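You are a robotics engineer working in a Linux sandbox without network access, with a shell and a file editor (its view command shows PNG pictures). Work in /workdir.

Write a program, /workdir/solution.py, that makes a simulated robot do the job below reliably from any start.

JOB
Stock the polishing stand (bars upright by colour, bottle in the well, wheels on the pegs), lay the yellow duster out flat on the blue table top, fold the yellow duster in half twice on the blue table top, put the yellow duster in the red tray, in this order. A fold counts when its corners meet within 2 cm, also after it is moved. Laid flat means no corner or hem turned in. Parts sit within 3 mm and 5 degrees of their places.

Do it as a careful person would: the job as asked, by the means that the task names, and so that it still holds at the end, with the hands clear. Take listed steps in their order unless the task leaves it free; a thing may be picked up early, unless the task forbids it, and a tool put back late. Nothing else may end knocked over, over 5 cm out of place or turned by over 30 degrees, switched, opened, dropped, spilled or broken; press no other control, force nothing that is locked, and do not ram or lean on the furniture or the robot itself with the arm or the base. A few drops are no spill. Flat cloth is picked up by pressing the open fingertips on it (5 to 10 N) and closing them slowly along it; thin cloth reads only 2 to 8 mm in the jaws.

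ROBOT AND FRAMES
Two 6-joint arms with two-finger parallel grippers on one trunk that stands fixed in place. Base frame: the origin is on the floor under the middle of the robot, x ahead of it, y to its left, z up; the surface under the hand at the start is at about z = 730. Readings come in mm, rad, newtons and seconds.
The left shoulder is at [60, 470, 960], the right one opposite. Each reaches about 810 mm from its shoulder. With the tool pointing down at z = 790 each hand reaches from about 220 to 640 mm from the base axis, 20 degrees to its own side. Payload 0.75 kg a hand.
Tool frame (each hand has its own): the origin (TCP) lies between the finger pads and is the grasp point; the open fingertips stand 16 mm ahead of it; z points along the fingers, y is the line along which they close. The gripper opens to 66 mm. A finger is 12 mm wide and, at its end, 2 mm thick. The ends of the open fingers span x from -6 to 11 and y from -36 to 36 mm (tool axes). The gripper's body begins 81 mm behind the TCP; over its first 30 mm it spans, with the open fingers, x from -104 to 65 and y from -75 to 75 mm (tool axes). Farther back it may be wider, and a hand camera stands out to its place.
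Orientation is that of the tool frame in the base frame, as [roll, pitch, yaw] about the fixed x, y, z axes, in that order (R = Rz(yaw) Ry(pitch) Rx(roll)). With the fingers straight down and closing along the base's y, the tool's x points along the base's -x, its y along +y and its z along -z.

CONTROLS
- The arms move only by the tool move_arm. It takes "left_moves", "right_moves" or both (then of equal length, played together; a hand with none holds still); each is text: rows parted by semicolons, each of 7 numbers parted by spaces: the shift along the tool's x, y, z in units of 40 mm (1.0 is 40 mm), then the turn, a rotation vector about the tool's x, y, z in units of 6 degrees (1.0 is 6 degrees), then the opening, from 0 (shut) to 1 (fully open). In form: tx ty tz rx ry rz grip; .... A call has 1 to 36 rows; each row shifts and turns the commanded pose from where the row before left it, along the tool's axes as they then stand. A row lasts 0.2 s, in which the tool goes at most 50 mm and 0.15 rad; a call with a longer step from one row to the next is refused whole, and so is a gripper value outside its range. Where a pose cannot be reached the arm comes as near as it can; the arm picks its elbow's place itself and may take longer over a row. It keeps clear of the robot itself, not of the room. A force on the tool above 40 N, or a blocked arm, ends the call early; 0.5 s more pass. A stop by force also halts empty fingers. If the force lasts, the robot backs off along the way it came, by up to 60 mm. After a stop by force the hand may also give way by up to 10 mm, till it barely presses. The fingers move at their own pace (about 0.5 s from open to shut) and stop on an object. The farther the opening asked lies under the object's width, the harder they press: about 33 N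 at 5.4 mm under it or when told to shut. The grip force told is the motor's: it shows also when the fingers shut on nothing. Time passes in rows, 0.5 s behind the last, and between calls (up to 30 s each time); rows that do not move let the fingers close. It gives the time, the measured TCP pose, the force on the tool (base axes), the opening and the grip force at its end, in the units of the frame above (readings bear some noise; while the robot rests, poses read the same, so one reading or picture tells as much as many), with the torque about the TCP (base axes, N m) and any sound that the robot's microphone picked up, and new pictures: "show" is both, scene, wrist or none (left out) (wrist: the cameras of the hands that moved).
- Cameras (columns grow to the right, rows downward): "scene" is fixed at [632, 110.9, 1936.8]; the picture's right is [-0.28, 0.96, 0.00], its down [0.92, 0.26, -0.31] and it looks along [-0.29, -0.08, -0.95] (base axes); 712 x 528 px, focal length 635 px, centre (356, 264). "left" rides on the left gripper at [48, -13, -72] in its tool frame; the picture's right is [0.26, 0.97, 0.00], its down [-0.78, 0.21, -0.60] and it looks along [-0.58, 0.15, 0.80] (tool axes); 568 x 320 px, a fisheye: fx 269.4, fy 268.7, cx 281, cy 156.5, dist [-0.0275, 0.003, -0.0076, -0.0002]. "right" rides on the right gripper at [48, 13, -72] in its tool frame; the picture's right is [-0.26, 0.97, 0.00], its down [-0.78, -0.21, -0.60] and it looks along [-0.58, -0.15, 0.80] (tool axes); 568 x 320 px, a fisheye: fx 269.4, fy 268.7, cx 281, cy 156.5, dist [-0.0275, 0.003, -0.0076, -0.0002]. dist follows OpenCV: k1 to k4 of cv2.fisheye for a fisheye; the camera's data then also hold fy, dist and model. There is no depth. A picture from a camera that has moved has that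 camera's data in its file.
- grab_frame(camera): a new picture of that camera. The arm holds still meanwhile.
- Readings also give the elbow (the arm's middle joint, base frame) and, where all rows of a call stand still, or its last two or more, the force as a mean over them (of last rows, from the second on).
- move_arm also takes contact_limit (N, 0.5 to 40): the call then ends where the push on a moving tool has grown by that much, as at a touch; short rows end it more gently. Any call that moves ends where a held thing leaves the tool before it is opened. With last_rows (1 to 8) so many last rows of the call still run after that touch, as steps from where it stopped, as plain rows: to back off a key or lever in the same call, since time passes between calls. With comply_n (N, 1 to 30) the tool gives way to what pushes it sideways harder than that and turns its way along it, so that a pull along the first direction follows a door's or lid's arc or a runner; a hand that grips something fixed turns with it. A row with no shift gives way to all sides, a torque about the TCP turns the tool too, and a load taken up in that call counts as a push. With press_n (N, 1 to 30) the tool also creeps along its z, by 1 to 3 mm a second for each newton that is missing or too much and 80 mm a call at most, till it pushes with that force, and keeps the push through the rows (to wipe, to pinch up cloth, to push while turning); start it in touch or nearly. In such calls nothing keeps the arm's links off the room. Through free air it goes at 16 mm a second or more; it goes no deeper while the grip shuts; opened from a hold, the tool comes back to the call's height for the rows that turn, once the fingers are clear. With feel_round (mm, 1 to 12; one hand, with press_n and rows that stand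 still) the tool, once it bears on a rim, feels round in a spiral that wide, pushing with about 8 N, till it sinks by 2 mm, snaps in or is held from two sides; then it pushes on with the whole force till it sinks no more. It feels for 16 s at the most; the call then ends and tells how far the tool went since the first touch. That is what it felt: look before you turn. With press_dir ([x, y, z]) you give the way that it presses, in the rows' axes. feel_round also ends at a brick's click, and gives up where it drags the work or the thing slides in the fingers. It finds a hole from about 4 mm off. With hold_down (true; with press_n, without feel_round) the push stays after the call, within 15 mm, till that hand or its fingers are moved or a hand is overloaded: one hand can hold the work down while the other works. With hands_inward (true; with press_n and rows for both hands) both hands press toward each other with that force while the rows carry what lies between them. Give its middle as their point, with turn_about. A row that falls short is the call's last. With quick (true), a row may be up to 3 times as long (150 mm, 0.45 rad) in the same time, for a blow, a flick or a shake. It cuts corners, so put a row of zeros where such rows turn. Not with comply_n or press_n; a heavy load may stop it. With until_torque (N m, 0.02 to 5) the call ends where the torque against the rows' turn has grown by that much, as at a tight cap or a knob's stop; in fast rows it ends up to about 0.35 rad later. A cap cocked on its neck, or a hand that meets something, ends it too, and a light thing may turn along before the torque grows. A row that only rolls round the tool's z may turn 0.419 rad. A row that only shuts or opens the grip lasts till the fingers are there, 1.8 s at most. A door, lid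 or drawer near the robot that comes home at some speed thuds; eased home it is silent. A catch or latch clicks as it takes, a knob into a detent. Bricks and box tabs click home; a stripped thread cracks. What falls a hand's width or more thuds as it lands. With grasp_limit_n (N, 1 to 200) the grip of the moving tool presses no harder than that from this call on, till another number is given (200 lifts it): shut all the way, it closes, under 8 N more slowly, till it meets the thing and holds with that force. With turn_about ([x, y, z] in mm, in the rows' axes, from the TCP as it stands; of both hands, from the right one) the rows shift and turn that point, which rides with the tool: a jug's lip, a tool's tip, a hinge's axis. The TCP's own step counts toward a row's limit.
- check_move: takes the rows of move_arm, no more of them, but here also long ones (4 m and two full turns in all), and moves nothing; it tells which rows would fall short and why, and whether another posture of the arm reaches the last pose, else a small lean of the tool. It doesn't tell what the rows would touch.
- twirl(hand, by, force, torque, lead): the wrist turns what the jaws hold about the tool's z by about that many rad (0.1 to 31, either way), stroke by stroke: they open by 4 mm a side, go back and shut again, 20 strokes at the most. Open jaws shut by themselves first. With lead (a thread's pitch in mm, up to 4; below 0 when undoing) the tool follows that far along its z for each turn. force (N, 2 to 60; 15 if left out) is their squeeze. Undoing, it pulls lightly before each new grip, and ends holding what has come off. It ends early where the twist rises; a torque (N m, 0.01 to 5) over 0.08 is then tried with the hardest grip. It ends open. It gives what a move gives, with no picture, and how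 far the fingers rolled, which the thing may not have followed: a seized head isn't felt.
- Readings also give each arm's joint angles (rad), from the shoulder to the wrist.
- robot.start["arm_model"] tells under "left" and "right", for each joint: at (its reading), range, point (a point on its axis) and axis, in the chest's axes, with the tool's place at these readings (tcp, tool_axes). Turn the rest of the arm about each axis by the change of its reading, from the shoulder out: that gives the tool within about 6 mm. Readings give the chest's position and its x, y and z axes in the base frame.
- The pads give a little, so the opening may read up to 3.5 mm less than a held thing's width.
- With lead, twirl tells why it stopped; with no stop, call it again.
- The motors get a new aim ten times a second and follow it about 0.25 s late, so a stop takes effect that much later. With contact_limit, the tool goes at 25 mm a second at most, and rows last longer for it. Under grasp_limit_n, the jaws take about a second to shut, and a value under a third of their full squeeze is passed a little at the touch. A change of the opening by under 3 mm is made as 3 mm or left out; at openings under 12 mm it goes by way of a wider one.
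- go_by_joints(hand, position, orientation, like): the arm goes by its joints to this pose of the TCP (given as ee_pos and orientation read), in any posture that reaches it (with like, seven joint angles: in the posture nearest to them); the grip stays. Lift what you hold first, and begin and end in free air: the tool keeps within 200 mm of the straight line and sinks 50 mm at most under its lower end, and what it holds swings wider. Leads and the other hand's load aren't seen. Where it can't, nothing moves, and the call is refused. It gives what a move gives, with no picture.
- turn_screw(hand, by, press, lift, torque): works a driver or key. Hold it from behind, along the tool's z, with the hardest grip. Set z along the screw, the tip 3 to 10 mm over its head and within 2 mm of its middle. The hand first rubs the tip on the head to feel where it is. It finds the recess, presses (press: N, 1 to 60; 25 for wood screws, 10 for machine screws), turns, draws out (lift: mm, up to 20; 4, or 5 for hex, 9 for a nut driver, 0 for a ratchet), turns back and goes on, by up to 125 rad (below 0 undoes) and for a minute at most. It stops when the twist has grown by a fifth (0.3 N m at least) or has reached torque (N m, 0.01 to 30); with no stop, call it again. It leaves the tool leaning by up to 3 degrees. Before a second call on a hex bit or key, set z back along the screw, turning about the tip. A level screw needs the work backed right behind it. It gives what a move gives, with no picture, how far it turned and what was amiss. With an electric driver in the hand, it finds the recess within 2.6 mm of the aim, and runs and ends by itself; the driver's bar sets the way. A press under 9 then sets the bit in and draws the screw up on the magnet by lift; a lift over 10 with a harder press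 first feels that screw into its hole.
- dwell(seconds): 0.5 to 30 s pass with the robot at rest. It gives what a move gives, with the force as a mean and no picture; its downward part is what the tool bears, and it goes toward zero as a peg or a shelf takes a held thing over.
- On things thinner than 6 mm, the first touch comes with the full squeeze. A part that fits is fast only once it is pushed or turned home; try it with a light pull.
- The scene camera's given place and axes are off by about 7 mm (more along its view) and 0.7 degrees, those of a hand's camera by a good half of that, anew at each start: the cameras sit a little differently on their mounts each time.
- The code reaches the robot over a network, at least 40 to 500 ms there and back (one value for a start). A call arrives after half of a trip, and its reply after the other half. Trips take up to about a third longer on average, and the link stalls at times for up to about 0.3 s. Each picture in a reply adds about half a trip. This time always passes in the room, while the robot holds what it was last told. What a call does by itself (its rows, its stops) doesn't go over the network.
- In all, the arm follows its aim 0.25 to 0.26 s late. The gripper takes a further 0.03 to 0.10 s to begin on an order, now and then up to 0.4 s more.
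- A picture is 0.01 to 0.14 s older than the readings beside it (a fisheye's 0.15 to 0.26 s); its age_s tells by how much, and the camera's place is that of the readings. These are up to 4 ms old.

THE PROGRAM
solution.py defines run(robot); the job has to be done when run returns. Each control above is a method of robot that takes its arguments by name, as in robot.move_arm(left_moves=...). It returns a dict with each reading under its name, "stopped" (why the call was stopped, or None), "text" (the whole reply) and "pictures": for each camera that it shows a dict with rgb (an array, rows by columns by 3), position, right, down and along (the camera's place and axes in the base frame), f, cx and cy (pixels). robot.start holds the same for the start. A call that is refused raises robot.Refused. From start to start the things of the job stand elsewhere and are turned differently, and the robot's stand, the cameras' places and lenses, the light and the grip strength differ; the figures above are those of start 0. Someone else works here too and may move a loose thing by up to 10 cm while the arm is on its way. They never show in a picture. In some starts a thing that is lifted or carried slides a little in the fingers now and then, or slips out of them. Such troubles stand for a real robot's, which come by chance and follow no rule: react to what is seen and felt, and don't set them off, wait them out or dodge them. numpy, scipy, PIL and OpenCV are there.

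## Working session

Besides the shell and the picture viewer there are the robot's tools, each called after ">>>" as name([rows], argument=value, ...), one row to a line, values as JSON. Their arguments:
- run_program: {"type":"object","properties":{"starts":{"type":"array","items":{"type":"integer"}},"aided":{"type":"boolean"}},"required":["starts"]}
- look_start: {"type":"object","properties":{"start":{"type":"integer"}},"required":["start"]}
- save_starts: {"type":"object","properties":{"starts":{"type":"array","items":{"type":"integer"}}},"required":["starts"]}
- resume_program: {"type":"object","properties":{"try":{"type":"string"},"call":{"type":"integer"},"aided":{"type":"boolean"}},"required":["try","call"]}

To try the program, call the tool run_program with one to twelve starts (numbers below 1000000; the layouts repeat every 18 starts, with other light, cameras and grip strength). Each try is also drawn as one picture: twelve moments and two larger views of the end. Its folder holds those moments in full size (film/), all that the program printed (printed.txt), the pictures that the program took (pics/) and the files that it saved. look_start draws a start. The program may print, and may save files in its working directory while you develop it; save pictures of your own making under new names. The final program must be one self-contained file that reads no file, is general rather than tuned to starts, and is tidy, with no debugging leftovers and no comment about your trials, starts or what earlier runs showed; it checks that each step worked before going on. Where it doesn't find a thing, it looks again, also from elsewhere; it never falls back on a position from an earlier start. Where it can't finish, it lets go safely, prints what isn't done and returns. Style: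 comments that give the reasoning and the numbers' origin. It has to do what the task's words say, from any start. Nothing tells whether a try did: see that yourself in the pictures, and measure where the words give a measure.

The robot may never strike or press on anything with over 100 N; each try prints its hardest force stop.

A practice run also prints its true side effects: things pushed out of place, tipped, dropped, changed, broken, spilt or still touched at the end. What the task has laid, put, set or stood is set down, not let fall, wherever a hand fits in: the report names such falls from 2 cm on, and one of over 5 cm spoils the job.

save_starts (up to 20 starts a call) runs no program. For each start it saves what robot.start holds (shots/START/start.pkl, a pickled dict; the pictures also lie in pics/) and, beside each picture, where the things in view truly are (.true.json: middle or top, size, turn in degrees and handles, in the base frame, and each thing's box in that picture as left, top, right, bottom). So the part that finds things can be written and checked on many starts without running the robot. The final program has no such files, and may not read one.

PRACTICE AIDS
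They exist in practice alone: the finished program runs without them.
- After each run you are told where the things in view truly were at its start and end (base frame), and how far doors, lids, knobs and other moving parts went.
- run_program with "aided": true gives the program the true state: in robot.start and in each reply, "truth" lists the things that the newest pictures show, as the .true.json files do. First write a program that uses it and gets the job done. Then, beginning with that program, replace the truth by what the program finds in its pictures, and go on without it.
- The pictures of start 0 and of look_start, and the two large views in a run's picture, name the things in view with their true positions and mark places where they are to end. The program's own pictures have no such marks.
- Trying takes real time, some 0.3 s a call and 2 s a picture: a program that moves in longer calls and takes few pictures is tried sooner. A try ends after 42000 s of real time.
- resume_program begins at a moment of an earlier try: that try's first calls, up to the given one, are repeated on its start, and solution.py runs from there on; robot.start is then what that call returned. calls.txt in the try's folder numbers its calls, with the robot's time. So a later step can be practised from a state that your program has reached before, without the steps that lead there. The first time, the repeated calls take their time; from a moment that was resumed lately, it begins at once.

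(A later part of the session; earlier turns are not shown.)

```bash
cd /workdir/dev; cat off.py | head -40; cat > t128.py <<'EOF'
from off import *
import re,glob,ast,sys
ims=[];labels=[]
for d in sorted(glob.glob('/workdir/runs/169_*')):
    L=open(d+'/out.txt').read().split('\n')
    for i,l in enumerate(L):
        if 'PACKET' in l:
            ns,c,out=[ast.literal_eval(x) for x in re.findall(r'\[[^\]]*\]',l)[1:]]
            for n in ns[int(sys.argv[1]):][:1]:
                v=load(d+'/v%03d.pkl'%n); t=[t for t in v.truth if t['name']=='yellow duster']
                p=v.project(at(np.array(c)-20*np.array(out),6)); s=3; R=55
                M=np.array([[s,0,-s*(p[0]-R)],[0,s,-s*(p[1]-R)]]); im=cv2.warpAffine(v.rgb,M,(2*R*s,2*R*s),flags=cv2.INTER_CUBIC)
                g=0
                if t:
                    a=np.array(t[0]['own_corners']); g=norm(a[:,None]-a).max()
                    for q in v.project(a): cv2.circle(im,tuple(int(x) for x in M@np.r_[q,1]),2,(255,0,255),-1)
                ims.append(im); labels.append('%s %d g%d'%(d[-3:],n,g))
show(ims,5,1,labels)
EOF
python3 t128.py 0; cp ../v/a.png ../v/b.png; python3 t128.py 1
```

```text
from lib import *
import lib,pickle,glob,sys
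sys.path.insert(0,'/workdir')
from mont import mont
np.set_printoptions(suppress=True,precision=1,linewidth=220)
def load(f):
    d=pickle.load(open(f,'rb'));L=d['lens']
    pic=dict(rgb=d['rgb'],f=L['focal'][0],fy=L['focal'][1],cx=L['centre'][0],cy=L['centre'][1],dist=L['dist'])
    v=View(pic,Pose(d['p'],d['R']));v.clear=np.unpackbits(d['clear'])[:v.clear.size].reshape(v.clear.shape)>0;v.reference=d['ref'];v.d=d;v.name=d['name'];v.truth=d['truth']
    v.hands={k:Pose(p,R) for k,(p,R,w) in d['hands'].items()}
    return v
def img(v,s=1): return cv2.resize(v.rgb.astype(np.uint8),None,fx=s,fy=s,interpolation=cv2.INTER_CUBIC)
def dots(im,px,s=1,c=(255,0,255),r=1):
    for u in np.atleast_2d(px):
        if abs(u).max()<5000: cv2.circle(im,tuple(((u+.5)*s-.5).round().astype(int).tolist()),r,c,-1)
    return im
def show(ims,cols=2,s=1,labels=None,out='/workdir/v/a.png'): mont(ims,cols,s,out,labels)
```

View /workdir/v/b.png

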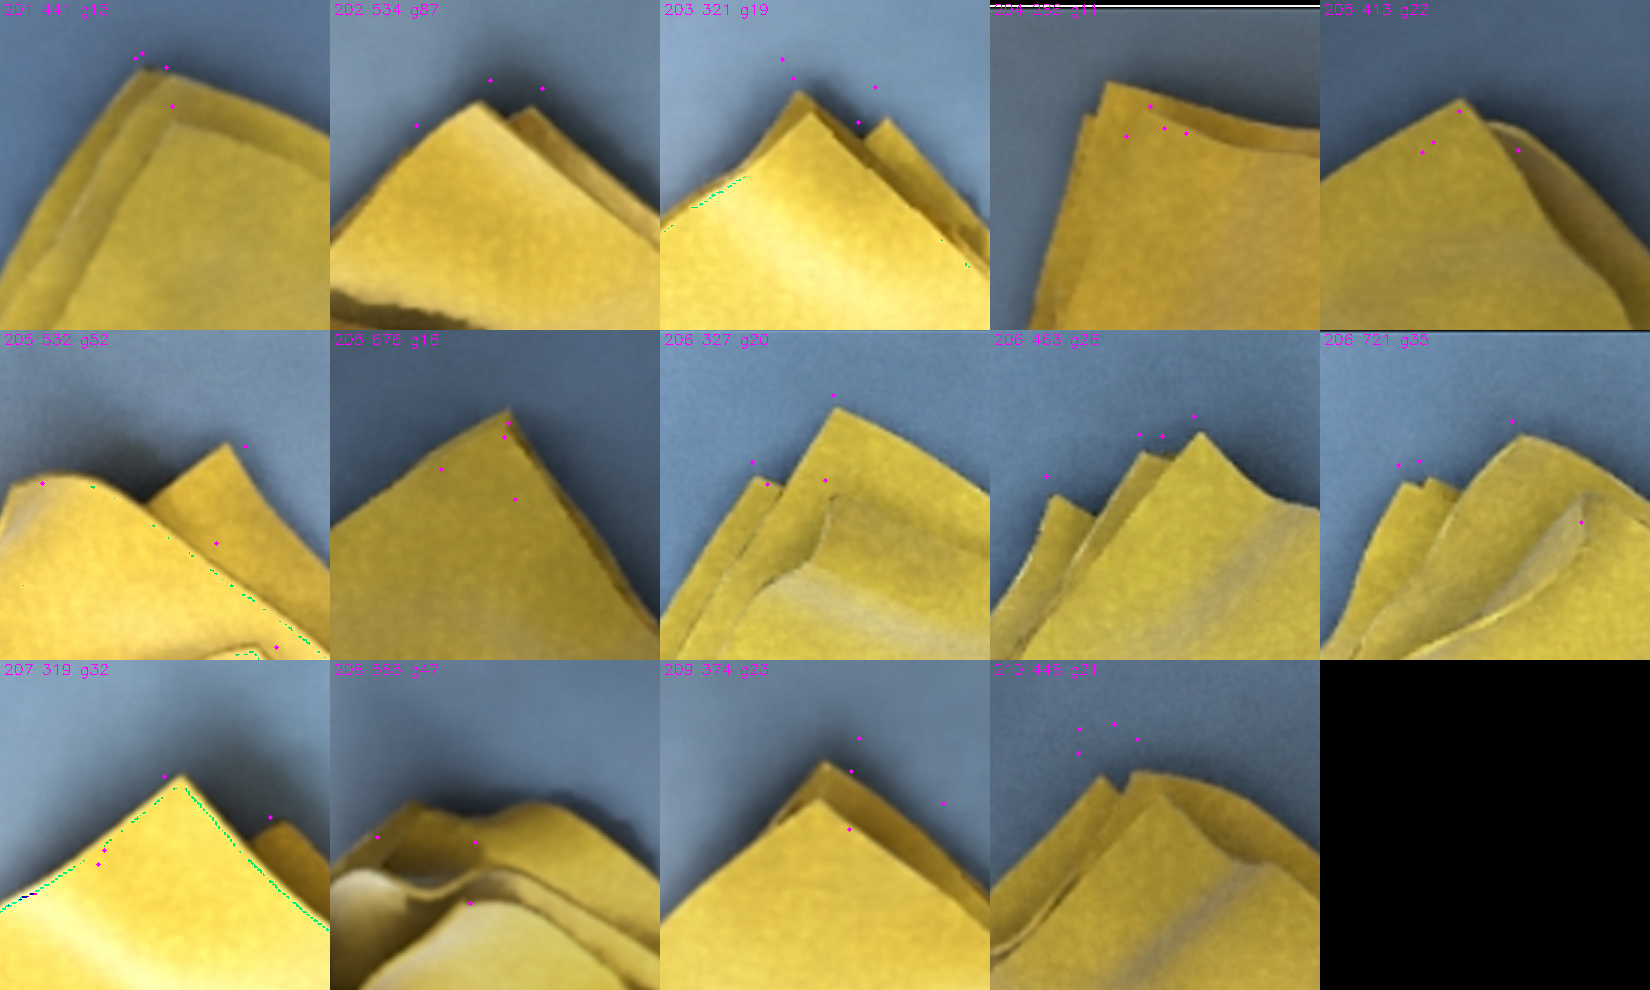

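View /workdir/v/a.png

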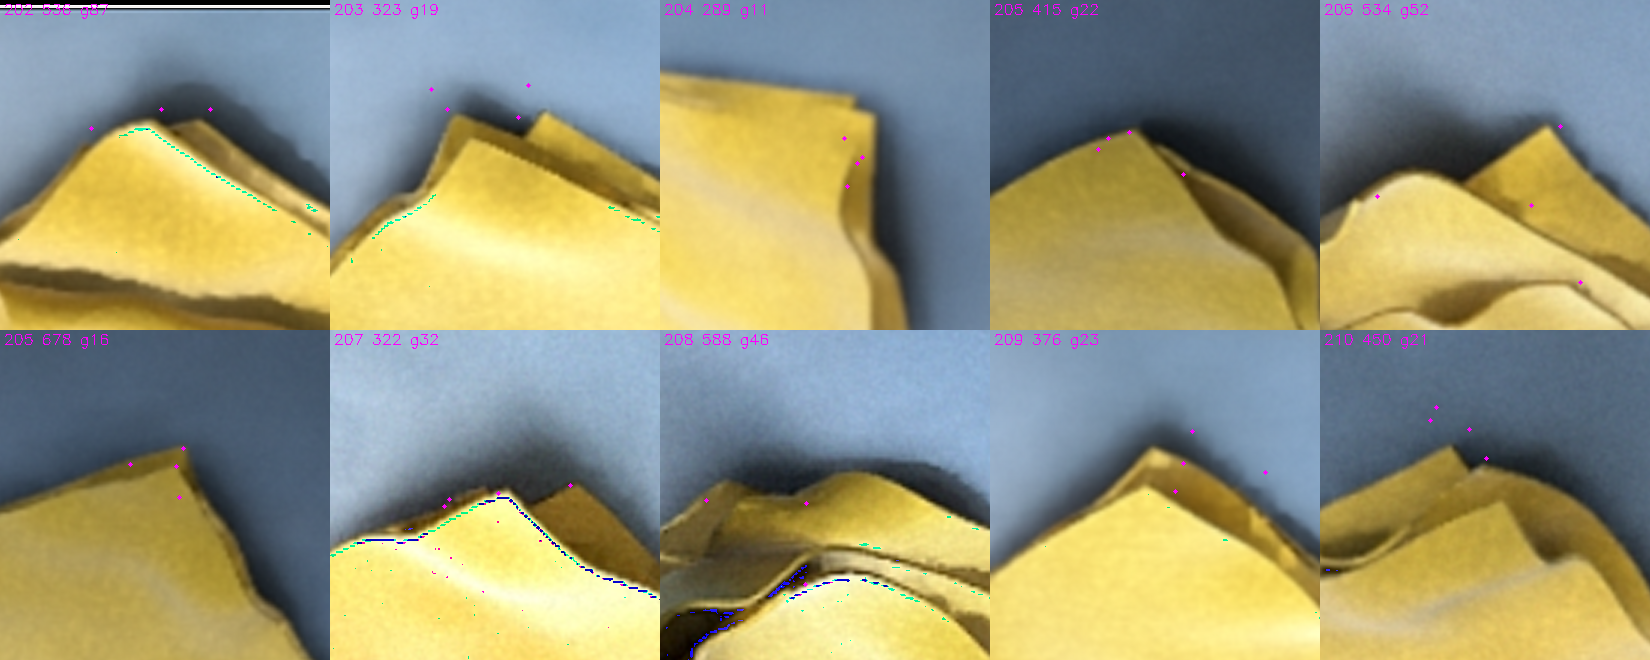

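```bash
cd /workdir/dev && cat > t129.py <<'EOF'
import re,glob,numpy as np,pickle,sys
from t127 import C,f,G
EOF
sed -i 's/^for d in sorted(glob.glob(.\/workdir\/runs\/%s_\*.%sys.argv\[1\])):/for d in sorted(glob.glob("\/workdir\/runs\/%s_*"%sys.argv[1])) if __name__=="__main__" else []:/' t127.py
cat >> t129.py <<'EOF'
for d in sorted(glob.glob('/workdir/runs/%s_*'%sys.argv[1])):
    try: L=open(d+'/out.txt').read().split('\n')
    except: continue
    I=[i for i,l in enumerate(L) if l.endswith('] FLAT')]
    for n,(i,j) in enumerate(zip(I,I[1:]+[len(L)])):
        a=C(d,L[i]); loc=a[:,:2]-a[:,:2].mean(0); side=-1 if any('side -1' in x for x in L[i:j]) else 1
        o=[np.argmax(loc@(s[0]*side,s[1])) for s in ((-1,-1),(1,-1),(1,1),(-1,1))]; M=np.array([side,1,1])
        S=[[x for x in L[i:j] if re.search(p,x)] for p in ('= (fold_first|_ordered)','= fold_second','= into_tray',r'\] grip ',r'\] overhang',r'\] laid',r'\] drift')]
        if not S[1]: continue
        b=C(d,S[1][-1])[o]*M
        if G(b)>60: continue
        s=C(d,(S[0]+S[1])[-2])[o]*M
        t='%s#%d'%(d.split('/')[-1][:3]+'_'+d.split('start')[1],n)+' ov%5s'%S[4][-1].split()[4][:4]+' w%s d%5s p%s'%tuple(np.array(S[3][-1].split())[[4,6,8]])+' dr '+'/'.join(x.split()[5][:4] for x in S[6][-2:])+' len %d %d L1mv %3d| '%(s[3,1]-s[0,1],s[2,1]-s[1,1],b[0,1]-s[0,1])+'  '.join(f(x) for x in b[1:]-b[0])
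        if S[2]: c=C(d,S[2][-1])[o]*M; t+=' | '+'  '.join(f(x) for x in (c[1:]-c[0])-(b[1:]-b[0]))
        print(t)
EOF
python3 t129.py '16[2-9]'
```

```text
163_108#0 ov 24.8 w2.30 d18.10 p0 dr  len 282 283 L1mv  -1|   2,  1,  7   -9, -9, 15   -7, -4, 17 |  -1, -2,  0   -1,  1,  2    7, 15, -9
163_109#0 ov 24.8 w2.30 d18.39 p-6 dr  len 282 284 L1mv   2|   6, -6,  2    6, -8,  8    2, -4, 11 |   0,  0,  1   -1,  2,  2    2, 12, -4
163_109#1 ov 26.2 w2.30 d20.76 p-4 dr  len 283 273 L1mv  -7|  -5, 15, 10    1, -6, 21    8, 10, 19 |  -8,  9, -3   -5, 14, -9   -9, 14, -2
163_109#2 ov 25.7 w2.30 d18.72 p-4 dr  len 282 268 L1mv   2|  17, 15, 10    8, -4,  8    0, 12, 12 |  -3,  3,  0   -2, 10,  1   -2, 12, -4
163_110#0 ov 23.2 w2.30 d16.05 p16 dr  len 277 279 L1mv  -1|  -2,  8, 10   -4, -5, 10  -15, 19, 20 |   2,  2, -2    2,  6, -2   -1,  5, -2
163_112#0 ov 17.5 w2.40 d11.06 p10 dr  len 270 278 L1mv  -2|  16,  1,  0   15, -6,  0   11,  7,  6 |  -1,  4,  0    4,  8,  1   11, 10,  0
163_112#1 ov 26.9 w9.50 d18.69 p14 dr  len 274 283 L1mv   6|   4,  3,  0    5,-25, -1  -11,  2, 23
163_112#3 ov 25.1 w2.40 d18.34 p14 dr  len 277 282 L1mv   2|   3,  3,  1   -1,-13,  0  -40, -1, 24 |  -3, -3,  0   -1,  4,  1   -1, 13,  0
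163_113#0 ov 24.4 w2.40 d16.99 p-6 dr  len 283 280 L1mv  -3|  10, -6,  1    7, -5,  3   -4, -5,  6 |  -2,  0, -1   -2, -1, -1    2,  6, -1
163_113#1 ov 22.1 w2.40 d13.71 p-10 dr  len 275 254 L1mv  -5|  16, -2,  1   13,-11,  0    5, -6, 23 |  -2, -3, -1    5,  6,  1    9, 18,-10
163_115#0 ov 26.8 w11.30 d18.74 p8 dr  len 278 284 L1mv   3|   3, -4,  7   -4,-29,  3  -16,-20,  8 |  -1,  1,  0   -2, 11,  3    6, 22,  4
163_115#1 ov 25.2 w2.30 d18.92 p6 dr  len 278 271 L1mv  -1|   3,  7,  7   -4, -6,  9   -7,  9, 13 |  -3, 11,  0   -1, 14, -4   -5, 10, -1
163_115#2 ov 26.0 w2.50 d19.36 p8 dr  len 289 279 L1mv   1|  20,  3,  0   -4,  6,  4   11,  8, 12 |  -2,  0,  0   15, 18,  7    6, 16,  4
163_116#0 ov 28.7 w2.30 d23.08 p28 dr  len 278 283 L1mv  -2|   4,  4,  2    0,  1,  5    0, 17,  5 |  -3, -2,  1   -1, 11, -1    0, 14, -1
163_118#1 ov 23.6 w2.40 d17.39 p6 dr  len 275 280 L1mv   0|   3,  1, 11   -7, -5,  7  -31, 28, 26 |   1, 13, -6    0, 16, -4    2, 16, -2
163_120#0 ov 12.5 w2.30 d 7.70 p-12 dr  len 270 242 L1mv  -6|   9,-10,  0   37,  3,  0   33,  9, 20
163_120#1 ov 17.4 w2.50 d11.57 p-10 dr  len 278 266 L1mv  -2|   7, -8,  6   11,  7, 12    6, -7, 20 |   0,  2,  0    2,  3, -8    6, 12, -3
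163_120#2 ov 17.7 w2.40 d10.99 p-8 dr  len 274 278 L1mv  -8|   8,  9,  7    3,-12,  9   -6, 11, 19 |   0, -1,  1    0,  9,  4   -3, 15,  1
163_121#0 ov 24.2 w2.40 d17.67 p16 dr  len 282 285 L1mv   0|   8, -5,  2    6, -2, 14    3,  2, 14 |  -1,  1,  0   -2, 20, -3    0, 22, -5
163_123#0 ov 26.5 w2.30 d20.52 p-6 dr  len 277 285 L1mv  -7|   9, -2,  3    7,-16,  7    4,  1,  7 |  -2, -1,  0   -3,  9,  1    0, 11, -1
163_123#1 ov 22.4 w2.30 d15.98 p-8 dr  len 282 283 L1mv  -8|  10, -3,  0    8, -6,  6    1, -3,  9 |  -1,  2,  0   -1,  5,  0    3, 16, -3
163_123#2 ov 26.3 w2.50 d20.08 p-6 dr  len 273 277 L1mv  -5|   8, -8,  5  -12,-18, 13  -22, -1, 37
164_126#0 ov 23.8 w2.30 d16.46 p-2 dr  len 277 285 L1mv   1|   7, -2,  9    3,-17,  7   -3, -7,  9 |  -1,  2, -2   -3,  2, -1   -3,  2, -2
164_128#0 ov 24.2 w7.60 d15.93 p16 dr  len 267 272 L1mv   5|   7,  0,  2   14,-19, 13    8,-12, 11 |  -2, -2,  0    1, 16, -2   -1, 17, -1
164_132#0 ov 25.8 w2.20 d17.90 p18 dr  len 286 288 L1mv  -1|   0, -2,  3   -3, -3,  6   -8,  6,  7 |   0,  0,  0    0, -1,  0    1,  0, -1
164_134#0 ov 20.9 w2.30 d14.63 p24 dr  len 260 280 L1mv  -6|   8, -6,  1   15, -9,  3   -4,  2,  5 |  -2,  0,  0   -1,  2,  0    3, 15,  0
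164_138#0 ov 23.7 w2.50 d16.50 p-6 dr  len 278 273 L1mv  -3|   2,  3,  0    5, -5, 10   -1,  4, 10 |  -1, -4,  1   -2,  1,  3    2, 12, -2
165_146#0 ov 23.8 w2.50 d17.44 p16 dr  len 257 282 L1mv  -1|  34,-35, -1   30,-31,  0   27,-33, 12 | -30, 26,  2  -26, 27,  3  -26, 32,  0
165_151#0 ov 24.2 w2.30 d16.82 p4 dr  len 278 279 L1mv  -2|   5,  2, 11   -2,-12,  8   -6,  4, 12 |  -5, -3,  0   -7,  2,  1   -2,  3, -2
165_157#0 ov 23.2 w2.40 d17.27 p16 dr  len 282 282 L1mv  -2|   8, -4,  1    5, -1, 11    1,  2, 16 |   0,  5,  0   -7,  9, -2   -5, 13, -7
165_158#0 ov 14.9 w2.30 d 7.29 p22 dr  len 233 261 L1mv  -6|  12,-42,  8  -18,-34,  5    2,-36, 15 | -22, 25, -5  -22, 30, -1  -29, 32, -5
166_163#0 ov 27.1 w2.50 d20.36 p-8 dr  len 286 277 L1mv   7|   7,  1,  1    2,-19, 12   -3,-22, 12 |  -2, -3,  1   -3, 15,  5    0, 16,  5
166_170#0 ov 31.9 w4.20 d25.50 p26 dr  len 271 286 L1mv   2|   0,  3,  5   -3,-21,  7  -15, -3, 26 |  -1, -2, -3   -4, 10, 11    1, 12, -5
166_176#0 ov 24.2 w10.20 d16.88 p24 dr  len 271 278 L1mv   3| -20,-14, -2  -13,-13,  3  -25, -8, 21 |  -3,  1,  1   -3,  3,  0    0,  7,  0
167_180#0 ov 25.6 w2.20 d19.98 p2 dr -0.0/0.02 len 288 285 L1mv   0|   3, -3,  3   -8, -7,  1   -7, -3,  7 |  -1, -2, -1    1, -1,  0    5, 10, -2
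167_186#0 ov 25.9 w2.40 d16.83 p18 dr 0.11/1.98 len 279 280 L1mv   0|   4, -3,  2    3, -6,  3    2, -4,  6 |  -2, -3,  1    0,  0,  2    3,  3, -1
167_187#0 ov 23.9 w2.20 d17.23 p4 dr -0.0/1.72 len 283 270 L1mv   5|   6,  1,  9  -12,-12, 12    0,-15, 21 |  -2, -3, -3   -2, 12, -3   -1, 13, -2
167_190#0 ov 29.5 w2.30 d26.79 p10 dr 5.05/0.21 len 283 281 L1mv   8|   4,  9, -1   -4,-20,  5    2, -4,  0
167_193#0 ov 25.2 w2.30 d18.88 p18 dr 1.45/2.15 len 276 281 L1mv   1|   1, -4,  1    0,-10,  4   -7, -5,  6 |   0,  1,  0   -1,  3,  0    3,  9,  0
169_201#0 ov 28.0 w2.20 d27.26 p40 dr 7.48/0.23 len 281 283 L1mv   7|   2,  0,  8   -2, -2, 13   -6,  3, 14
169_203#0 ov 22.7 w2.40 d16.82 p-12 dr 0.02/1.78 len 286 277 L1mv   0|   7, -3,  0    0,-19,  4    0,-16,  8
169_204#0 ov 26.4 w2.60 d19.72 p18 dr 0.05/0.33 len 289 278 L1mv   1|   6,  3,  0    5, -4,  4   -1, -2,  8
169_205#0 ov 23.7 w2.40 d17.11 p4 dr -0.0/0.44 len 282 276 L1mv  -1|   0,  2,  2   -5,-16, 14    4,-10,  8
169_205#1 ov 31.2 w2.40 d29.80 p6 dr 6.01/0.01 len 233 277 L1mv   7|  15, -8, -5   -6,-31, 14   -6, 21,  4
169_205#2 ov 18.5 w2.40 d12.91 p4 dr 0.23/1.70 len 271 259 L1mv  -1| -11, -9,  3    1,-15,  0    1,-15,  7 |   1,  2,  1    2,  8,  0    2, 10, -1
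169_206#0 ov 24.5 w2.40 d19.84 p26 dr 2.87/1.69 len 260 274 L1mv   4|   5, -3,  2   -1,-20,  0   -7, -7,  5
169_206#1 ov 21.1 w2.40 d14.92 p24 dr -0.0/0 len 283 282 L1mv  -1| -14,-15, -4   -8,-15,  5  -14,-22,  4
169_206#3 ov 26.1 w2.40 d19.59 p26 dr -0.0/1.27 len 274 272 L1mv   4|   3,  2,  1   -7,-16, 11  -21,-10, 24
169_207#0 ov 18.4 w2.40 d13.10 p-14 dr 0.45/1.84 len 281 274 L1mv   1| -28,-16,  0  -25,-17,  0   -2,-23, 18
169_208#1 ov 41.8 w2.80 d35.46 p4 dr -0.1/0 len 268 263 L1mv   1|  13, 13,  2    8,-10, 43   11, 15, 18
169_209#0 ov 17.5 w3.00 d11.09 p6 dr -0.1/-0.0 len 280 273 L1mv   1| -16, -8,  0   -1,-22,  7   -5,-20, 11
169_210#0 ov 22.1 w2.90 d16.56 p-6 dr 0.12/1.60 len 282 256 L1mv   0|   3, -4,  2    1,-11, 11   -2,-13, 17
```

```bash
cd /workdir/dev && cat > t130.py <<'EOF'
from off import *
import re,glob,ast,sys
def cases(g='169'):
  for d in sorted(glob.glob('/workdir/runs/%s_*'%g)):
    L=open(d+'/out.txt').read().split('\n')
    for i,l in enumerate(L):
        if 'HEM VIEWS' in l:
            m=re.search(r'VIEWS (\S+) (\[.*?\]) (\[\[.*\]\])',l); side,ns,cs=map(ast.literal_eval,m.groups())
            vs=[load(d+'/v%03d.pkl'%n) for n in ns]; a=np.array([t for t in vs[0].truth if t['name']=='yellow duster'][0]['own_corners'])
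            yield d[-3:]+' %d'%ns[0],side,vs,np.array(cs),np.array([a[np.argmin(norm(a[:,:2]-c))] for c in cs])
if __name__=='__main__':
  ims=[];labels=[]
  for name,side,vs,cs,a in list(cases())[int(sys.argv[1]):int(sys.argv[2])]:
    for v in vs: ims.append(dots(img(v),v.project(a),1,r=2)); labels.append('%s s%d z %s'%(name,side,(a[:,2]-730).round()))
  show(ims,2,1.2,labels)
EOF
python3 t130.py 0 4
```

```text
(no output)
```

View /workdir/v/a.png

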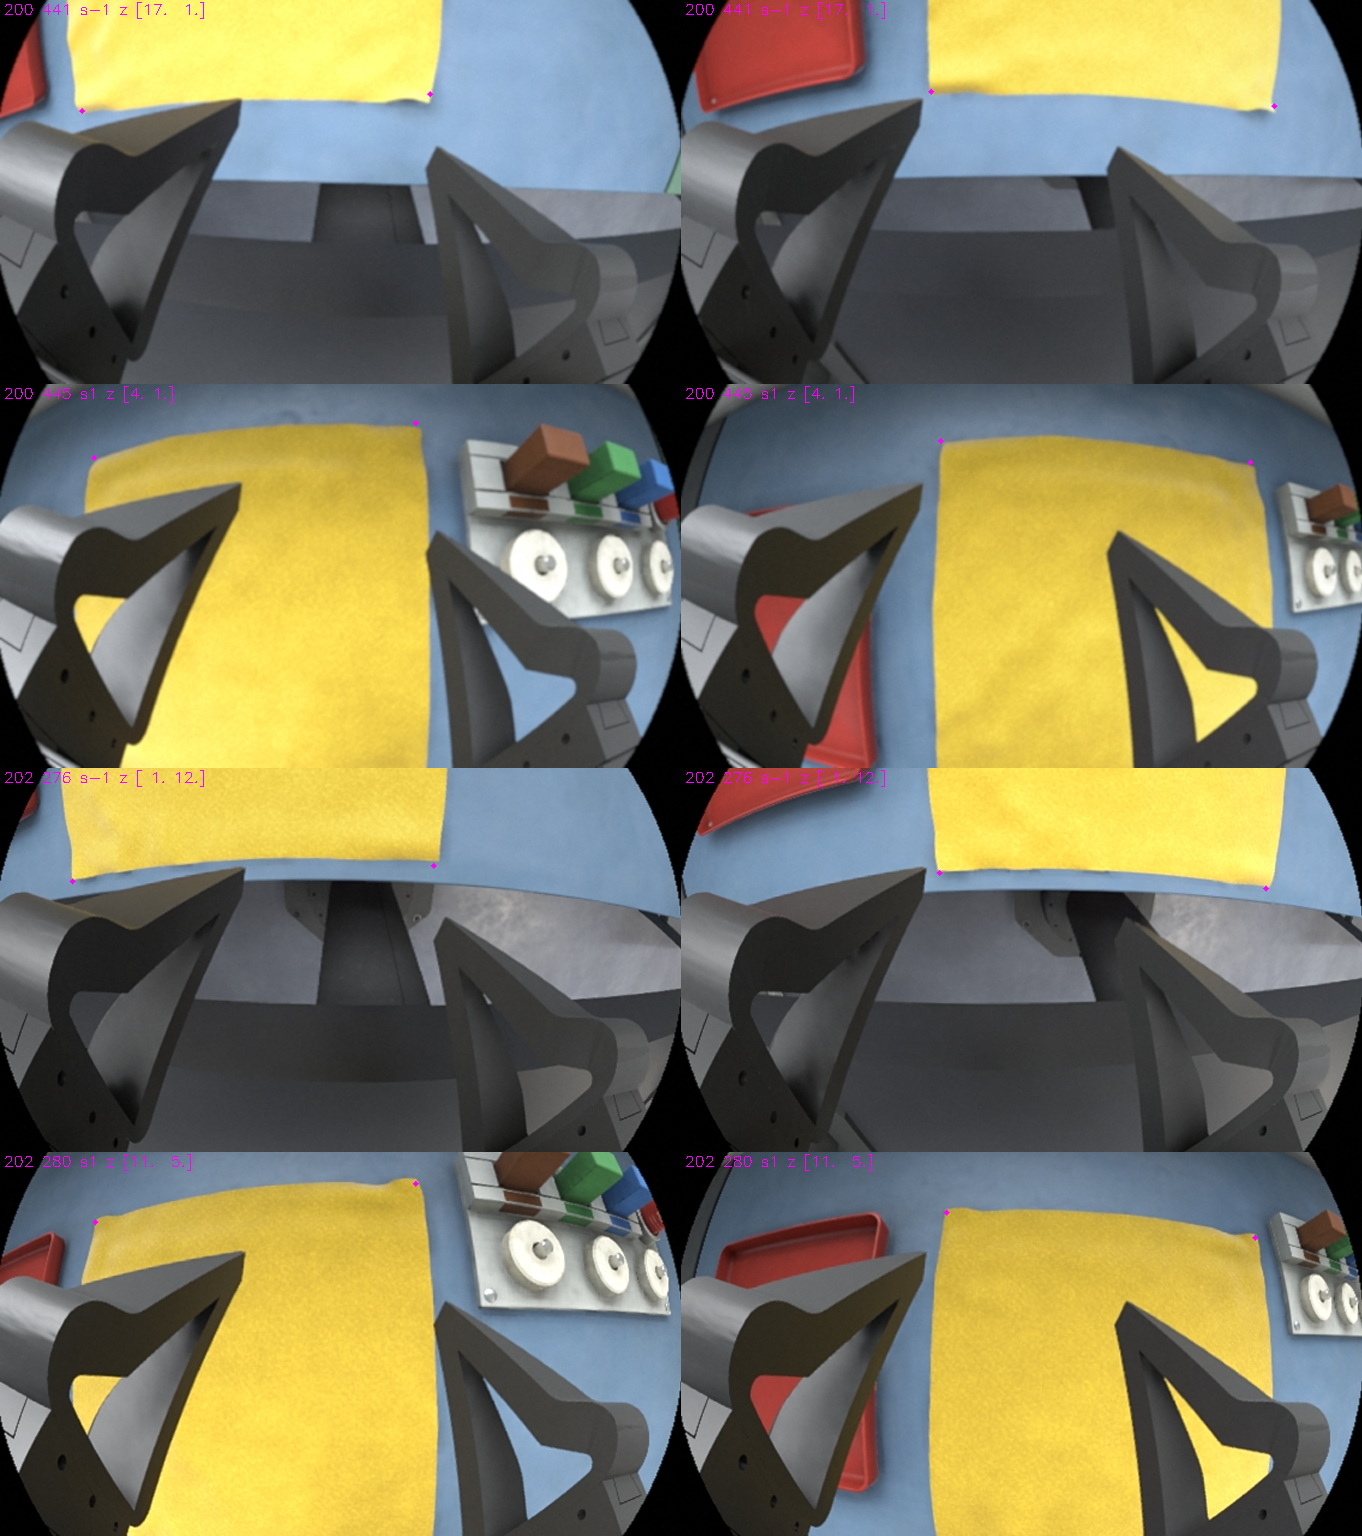

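```bash
cd /workdir/dev && cat > t131.py <<'EOF'
from t130 import *
D=[]
for name,side,vs,cs,a in cases():
    seen=[cloth_in(v,0) for v in vs]
    for k in (0,1):
        D.append(dict(name=name,side=side,k=k,c=cs[k],a=a[k],o=[s.outline[s.free] for s in (seen if k==0 else seen[::-1])],eye=[v.pose.p for v in (vs if k==0 else vs[::-1])]))
pickle.dump(D,open('/tmp/hem.pkl','wb'))
D.sort(key=lambda d:-d['a'][2]); ims=[];labels=[]
for d in D[:32]+D[-16:]:
    im=np.full((200,200,3),255,np.uint8); S=np.array([-d['side'],1-2*d['k']]); f=lambda p:((p-d['c'])*S+15)*2
    dots(im,f(d['o'][0]),1,(0,0,255),1); dots(im,f(d['o'][1]),1,(255,0,0),1); dots(im,f(d['a'][:2]),1,(0,160,0),3)
    ims.append(im); labels.append('%s s%d k%d z%d'%(d['name'][:3],d['side'],d['k'],d['a'][2]-730))
show(ims,8,1,labels)
EOF
python3 t131.py
```

```text
(no output)
```

View /workdir/v/a.png

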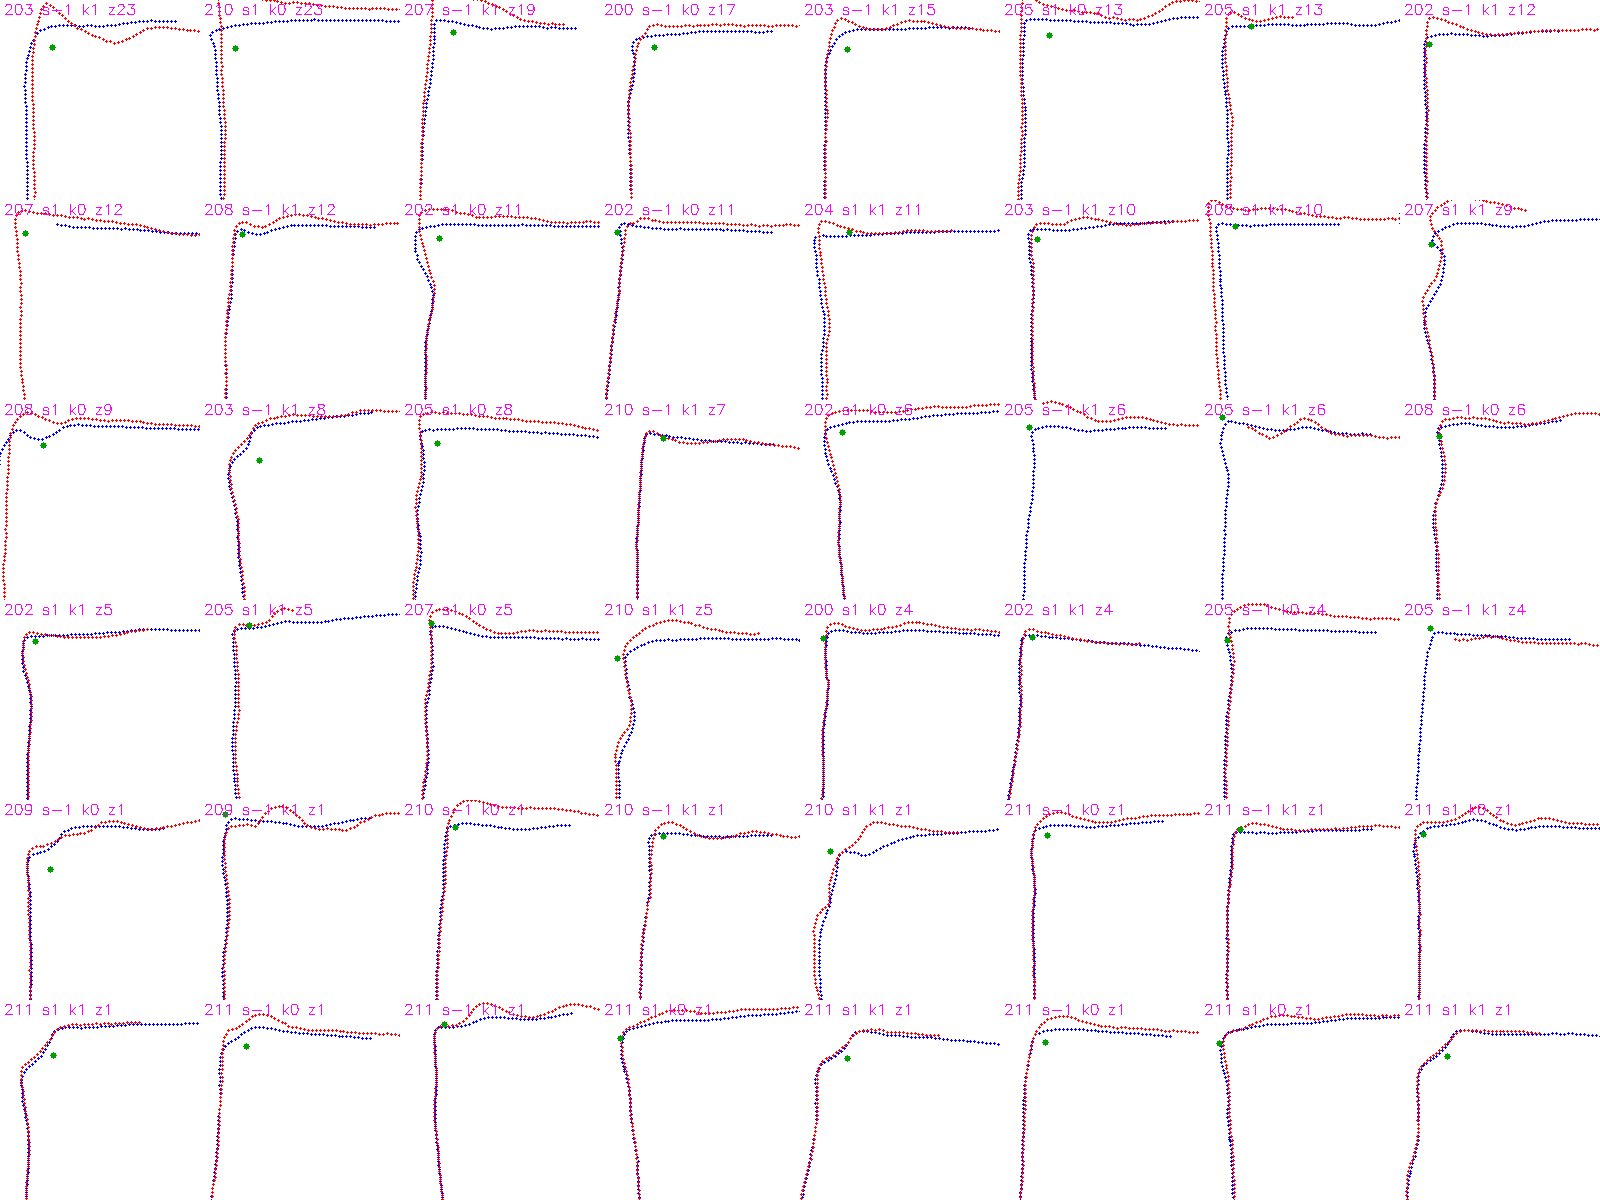

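```bash
cd /workdir/dev && cat > t132.py <<'EOF'
from off import *
import re
ims=[];labels=[]
for s,n in ((200,466),(200,474),(200,489),(202,354),(207,597),(207,605),(208,565),(208,572),(211,509),(211,517),(211,618),(211,705),(204,273),(209,361),(203,308)):
    v=load('/workdir/runs/169_start%d/v%03d.pkl'%(s,n)); tx,ty=v.d['given']['table'][:2]; res=1.1; x0=max(322,tx-143)-50
    xs=np.arange(x0,x0+260,res); ys=np.arange(ty-110,ty+260,res); P=np.stack([*np.meshgrid(xs,ys,indexing='ij'),np.full((len(xs),len(ys)),750.)],-1); px=v.project(P).astype(np.float32)
    im=cv2.remap(v.rgb.astype(np.float32),px[...,0],px[...,1],cv2.INTER_CUBIC); im=np.ascontiguousarray((im*240/np.percentile(im,99.5)).clip(0,255).astype(np.uint8))
    ims.append(im); labels.append('%d %d'%(s,n))
show(ims,5,1,labels)
EOF
python3 t132.py; cd ..; for s in 200 207 208 211; do echo $s; grep -E "overhang|ONE LAYER|LOST.*fold_second|\] grip" runs/169_start$s/out.txt | cut -c1-100 | head -12; done
```

```text
200
[466 1274s 2182w] overhang 15.85 skew 1.46
[469 1283s 2197w] ONE LAYER 1.90
[470 1285s 2205w] LOST () ['_noted', 'attempt', 'see_to_duster', 'fold_and_stow', 'fold_second']
[474 1292s 2214w] overhang 8.92 skew -0.43
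[477 1302s 2224w] ONE LAYER 1.90
[478 1304s 2231w] LOST () ['_noted', 'attempt', 'see_to_duster', 'fold_and_stow', 'fold_second']
[482 1310s 2241w] overhang 5.36 skew 0.86
[485 1320s 2248w] LOST () ['attempt', 'see_to_duster', 'fold_and_stow', 'fold_second', 'check_hold']
[489 1327s 2253w] overhang 5.03 skew 0.90
[492 1336s 2260w] LOST () ['attempt', 'see_to_duster', 'fold_and_stow', 'fold_second', 'check_hold']
207
[306 816s 1136w] overhang 18.43 skew 5.40
[310 827s 1149w] grip 2.40 depth 13.10 last -14
[597 1810s 3079w] overhang 21.95 skew -5.32
[600 1820s 3091w] ONE LAYER 2.00
[601 1822s 3097w] LOST () ['_noted', 'attempt', 'see_to_duster', 'fold_and_stow', 'fold_second']
[605 1831s 3106w] overhang 18.52 skew -5.48
[608 1841s 3117w] LOST () ['attempt', 'see_to_duster', 'fold_and_stow', 'fold_second', 'check_hold']
[612 1849s 3126w] overhang 18.57 skew -18.10
[615 1860s 3138w] ONE LAYER 1.80
[616 1862s 3144w] LOST () ['_noted', 'attempt', 'see_to_duster', 'fold_and_stow', 'fold_second']
[620 1870s 3155w] overhang 15.36 skew -5.68
[623 1881s 3168w] ONE LAYER 2.00
208
[565 1456s 2664w] overhang 21.02 skew -2.08
[568 1465s 2673w] LOST () ['attempt', 'see_to_duster', 'fold_and_stow', 'fold_second', 'check_hold']
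[572 1471s 2678w] overhang 41.83 skew -9.60
[576 1480s 2690w] grip 2.80 depth 35.46 last 4
211
[509 1256s 2151w] overhang 17.59 skew 2.85
[512 1264s 2166w] ONE LAYER 1.80
[513 1266s 2173w] LOST () ['_noted', 'attempt', 'see_to_duster', 'fold_and_stow', 'fold_second']
[517 1272s 2182w] overhang 11.06 skew -2.64
[520 1281s 2193w] ONE LAYER 1.80
[521 1283s 2199w] LOST () ['_noted', 'attempt', 'see_to_duster', 'fold_and_stow', 'fold_second']
[525 1289s 2207w] overhang 4.61 skew -0.29
[528 1298s 2214w] LOST () ['attempt', 'see_to_duster', 'fold_and_stow', 'fold_second', 'check_hold']
[532 1304s 2220w] overhang 4.69 skew 0.03
[535 1313s 2228w] LOST () ['attempt', 'see_to_duster', 'fold_and_stow', 'fold_second', 'check_hold']
[618 1536s 2663w] overhang 14.97 skew -3.71
[621 1544s 2670w] ONE LAYER 1.80
```

View /workdir/v/a.png

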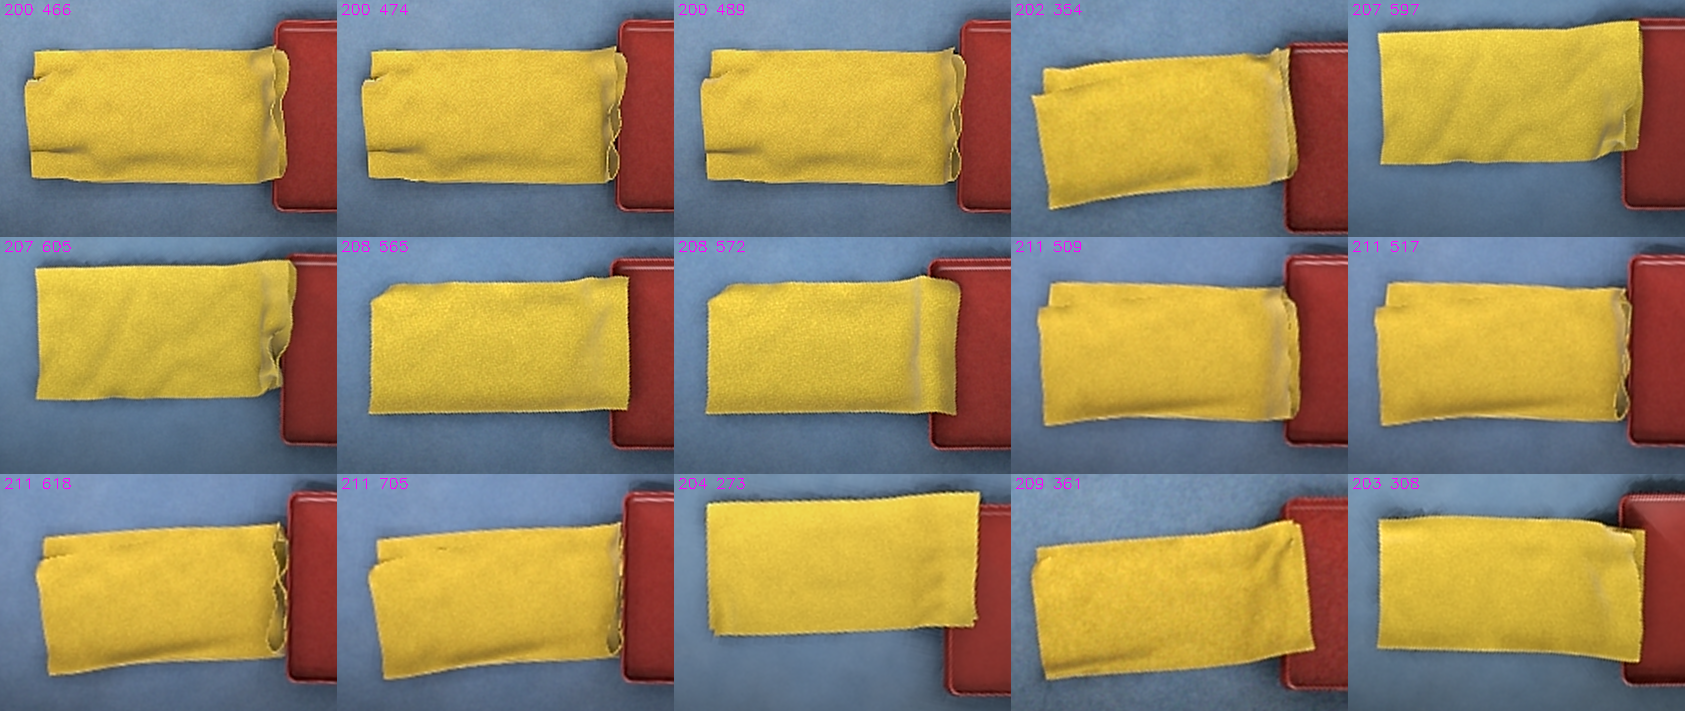

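```bash
cd /workdir/dev && cat > t133.py <<'EOF'
"""what moved the tray and the parts"""
import re,glob,numpy as np,pickle,sys
for d in sorted(glob.glob('/workdir/runs/%s_*'%sys.argv[1])):
    L=[l for l in open(d+'/out.txt').read().split('\n') if re.match(r'\[\d+ ',l)]; N=lambda l:int(l[1:].split()[0])
    n0=N([l for l in L if 'DONE stocking' in l][0]); last={}
    for f in sorted(glob.glob(d+'/v*.pkl'),key=lambda f:int(f.split('/v')[-1][:-4])):
        n=int(f.split('/v')[-1][:-4])
        if n<n0: continue
        v=pickle.load(open(f,'rb'))
        if v['name']!='scene' or not v['truth']: continue
        for t in v['truth']:
            if t['name'] in('red tray','compound bar','polish bottle','felt wheel') and 'centre' in t:
                c=np.array(t['centre']); key=t['name']+(str(round(c[2]/5)) if 'tray' in t['name'] else str(round((c[1]-v['given']['table'][1])/30)))
                if key in last and np.linalg.norm(c-last[key][1])>(3 if 'tray' in key else 1.5) and key!='red tray147':
                    print(d[-3:],key,last[key][0],n,(c-last[key][1]).round(),[re.sub(r'\[.*?\] ','',l)[:40] if 'DOING' not in l else l[-3:] for l in L if last[key][0]<=N(l)<n and re.search('DOING|overhang|side|ONE|LOST|SLIDE|scoop|grip',l)])
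                last[key]=n,c
EOF
python3 t133.py 169; python3 t133.py 167
```

```text
200 red tray148 466 474 [0. 7. 0.] ['overhang 15.85 skew 1.46', 'ONE LAYER 1.90', "LOST () ['_noted', 'attempt', 'see_to_du"]
200 red tray148 474 482 [1. 6. 0.] ['overhang 8.92 skew -0.43', 'ONE LAYER 1.90', "LOST () ['_noted', 'attempt', 'see_to_du"]
211 red tray148 509 517 [0. 8. 0.] ['overhang 17.59 skew 2.85', 'ONE LAYER 1.80', "LOST () ['_noted', 'attempt', 'see_to_du"]
211 red tray148 517 525 [0. 8. 0.] ['overhang 11.06 skew -2.64', 'ONE LAYER 1.80', "LOST () ['_noted', 'attempt', 'see_to_du"]
211 red tray148 727 734 [ 1. -3.  0.] ['overhang 10.12 skew 0.06', "LOST () ['attempt', 'see_to_duster', 'fo"]
186 red tray148 366 370 [0. 5. 0.] ['overhang 25.95 skew -2.08']
```

```bash
cd /workdir/dev && sed -i "s/ and key!='red tray147'//; s/(str(round(c\[2\]\/5)) if 'tray' in t\['name'\]/('' if 'tray' in t['name']/; s/ and 'centre' in t:/:/; s/c=np.array(t\['centre'\])/c=np.array(t.get('centre',t.get('top')))[:2]/" t133.py; python3 t133.py 169;  python3 t133.py 167; python3 - <<'EOF'
import pickle,glob
for n in (230,290,308,347,500,600,707):
    fs=sorted(glob.glob('/workdir/runs/169_start203/v*.pkl'),key=lambda f:abs(int(f.split('/v')[-1][:-4])-n))
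    for f in fs:
        v=pickle.load(open(f,'rb'))
        if v['name']=='scene': print(f[-8:],[t['centre'] for t in v['truth'] if t['name']=='compound bar']); break
EOF
```

```text
200 red tray 466 474 [0. 7.] ['overhang 15.85 skew 1.46', 'ONE LAYER 1.90', "LOST () ['_noted', 'attempt', 'see_to_du"]
200 red tray 474 482 [1. 6.] ['overhang 8.92 skew -0.43', 'ONE LAYER 1.90', "LOST () ['_noted', 'attempt', 'see_to_du"]
207 red tray 597 605 [0. 9.] ['overhang 21.95 skew -5.32', 'ONE LAYER 2.00', "LOST () ['_noted', 'attempt', 'see_to_du"]
207 red tray 620 628 [ 1. 10.] ['overhang 15.36 skew -5.68', 'ONE LAYER 2.00', "LOST () ['_noted', 'attempt', 'see_to_du"]
208 red tray 565 572 [  0. -20.] ['overhang 21.02 skew -2.08', "LOST () ['attempt', 'see_to_duster', 'fo"]
208 red tray 572 576 [  0. -12.] ['overhang 41.83 skew -9.60']
209 red tray 361 365 [  1. -12.] ['overhang 17.59 skew 0.82']
211 red tray 509 517 [0. 8.] ['overhang 17.59 skew 2.85', 'ONE LAYER 1.80', "LOST () ['_noted', 'attempt', 'see_to_du"]
211 red tray 517 525 [0. 8.] ['overhang 11.06 skew -2.64', 'ONE LAYER 1.80', "LOST () ['_noted', 'attempt', 'see_to_du"]
211 red tray 727 734 [ 1. -3.] ['overhang 10.12 skew 0.06', "LOST () ['attempt', 'see_to_duster', 'fo"]
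180 red tray 323 327 [ -2. -13.] ['overhang 25.62 skew 4.53']
181 red tray 351 358 [ -3. -22.] ['overhang 17.57 skew 8.25', "LOST () ['attempt', 'see_to_duster', 'fo"]
181 red tray 478 491 [ 8. 27.] ['LOI']
184 red tray 433 441 [1. 6.] ['overhang 19.75 skew -0.70', 'ONE LAYER 1.60', "LOST () ['_noted', 'attempt', 'see_to_du"]
184 red tray 441 449 [1. 6.] ['overhang 14.26 skew -0.95', 'ONE LAYER 1.90', "LOST () ['_noted', 'attempt', 'see_to_du"]
186 red tray 366 370 [0. 5.] ['overhang 25.95 skew -2.08']
190 red tray 301 305 [2. 9.] ['overhang 29.59 skew 2.20']
192 red tray 277 288 [ 192. -215.] ['G T', "LOST () ['<lambda>', 'trail', 'lay_trail"]
192 red tray 288 299 [-27.  40.] ['T!T']
193 red tray 284 288 [0. 6.] ['overhang 25.29 skew 0.08']
v231.pkl [[512.0, -192.0, 774.0], [513.0, -252.0, 774.0], [512.0, -313.0, 774.0]]
v281.pkl [[512.0, -192.0, 774.0], [513.0, -252.0, 774.0], [512.0, -313.0, 774.0]]
v308.pkl [[512.0, -192.0, 774.0], [513.0, -252.0, 774.0], [512.0, -313.0, 774.0]]
v350.pkl [[512.0, -192.0, 774.0], [513.0, -252.0, 774.0], [512.0, -313.0, 774.0]]
v489.pkl [[514.0, -188.0, 776.0], [513.0, -252.0, 774.0], [512.0, -313.0, 774.0]]
v612.pkl [[514.0, -188.0, 776.0], [513.0, -252.0, 774.0], [512.0, -313.0, 774.0]]
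v710.pkl [[514.0, -188.0, 776.0], [513.0, -252.0, 774.0], [512.0, -313.0, 774.0]]
```

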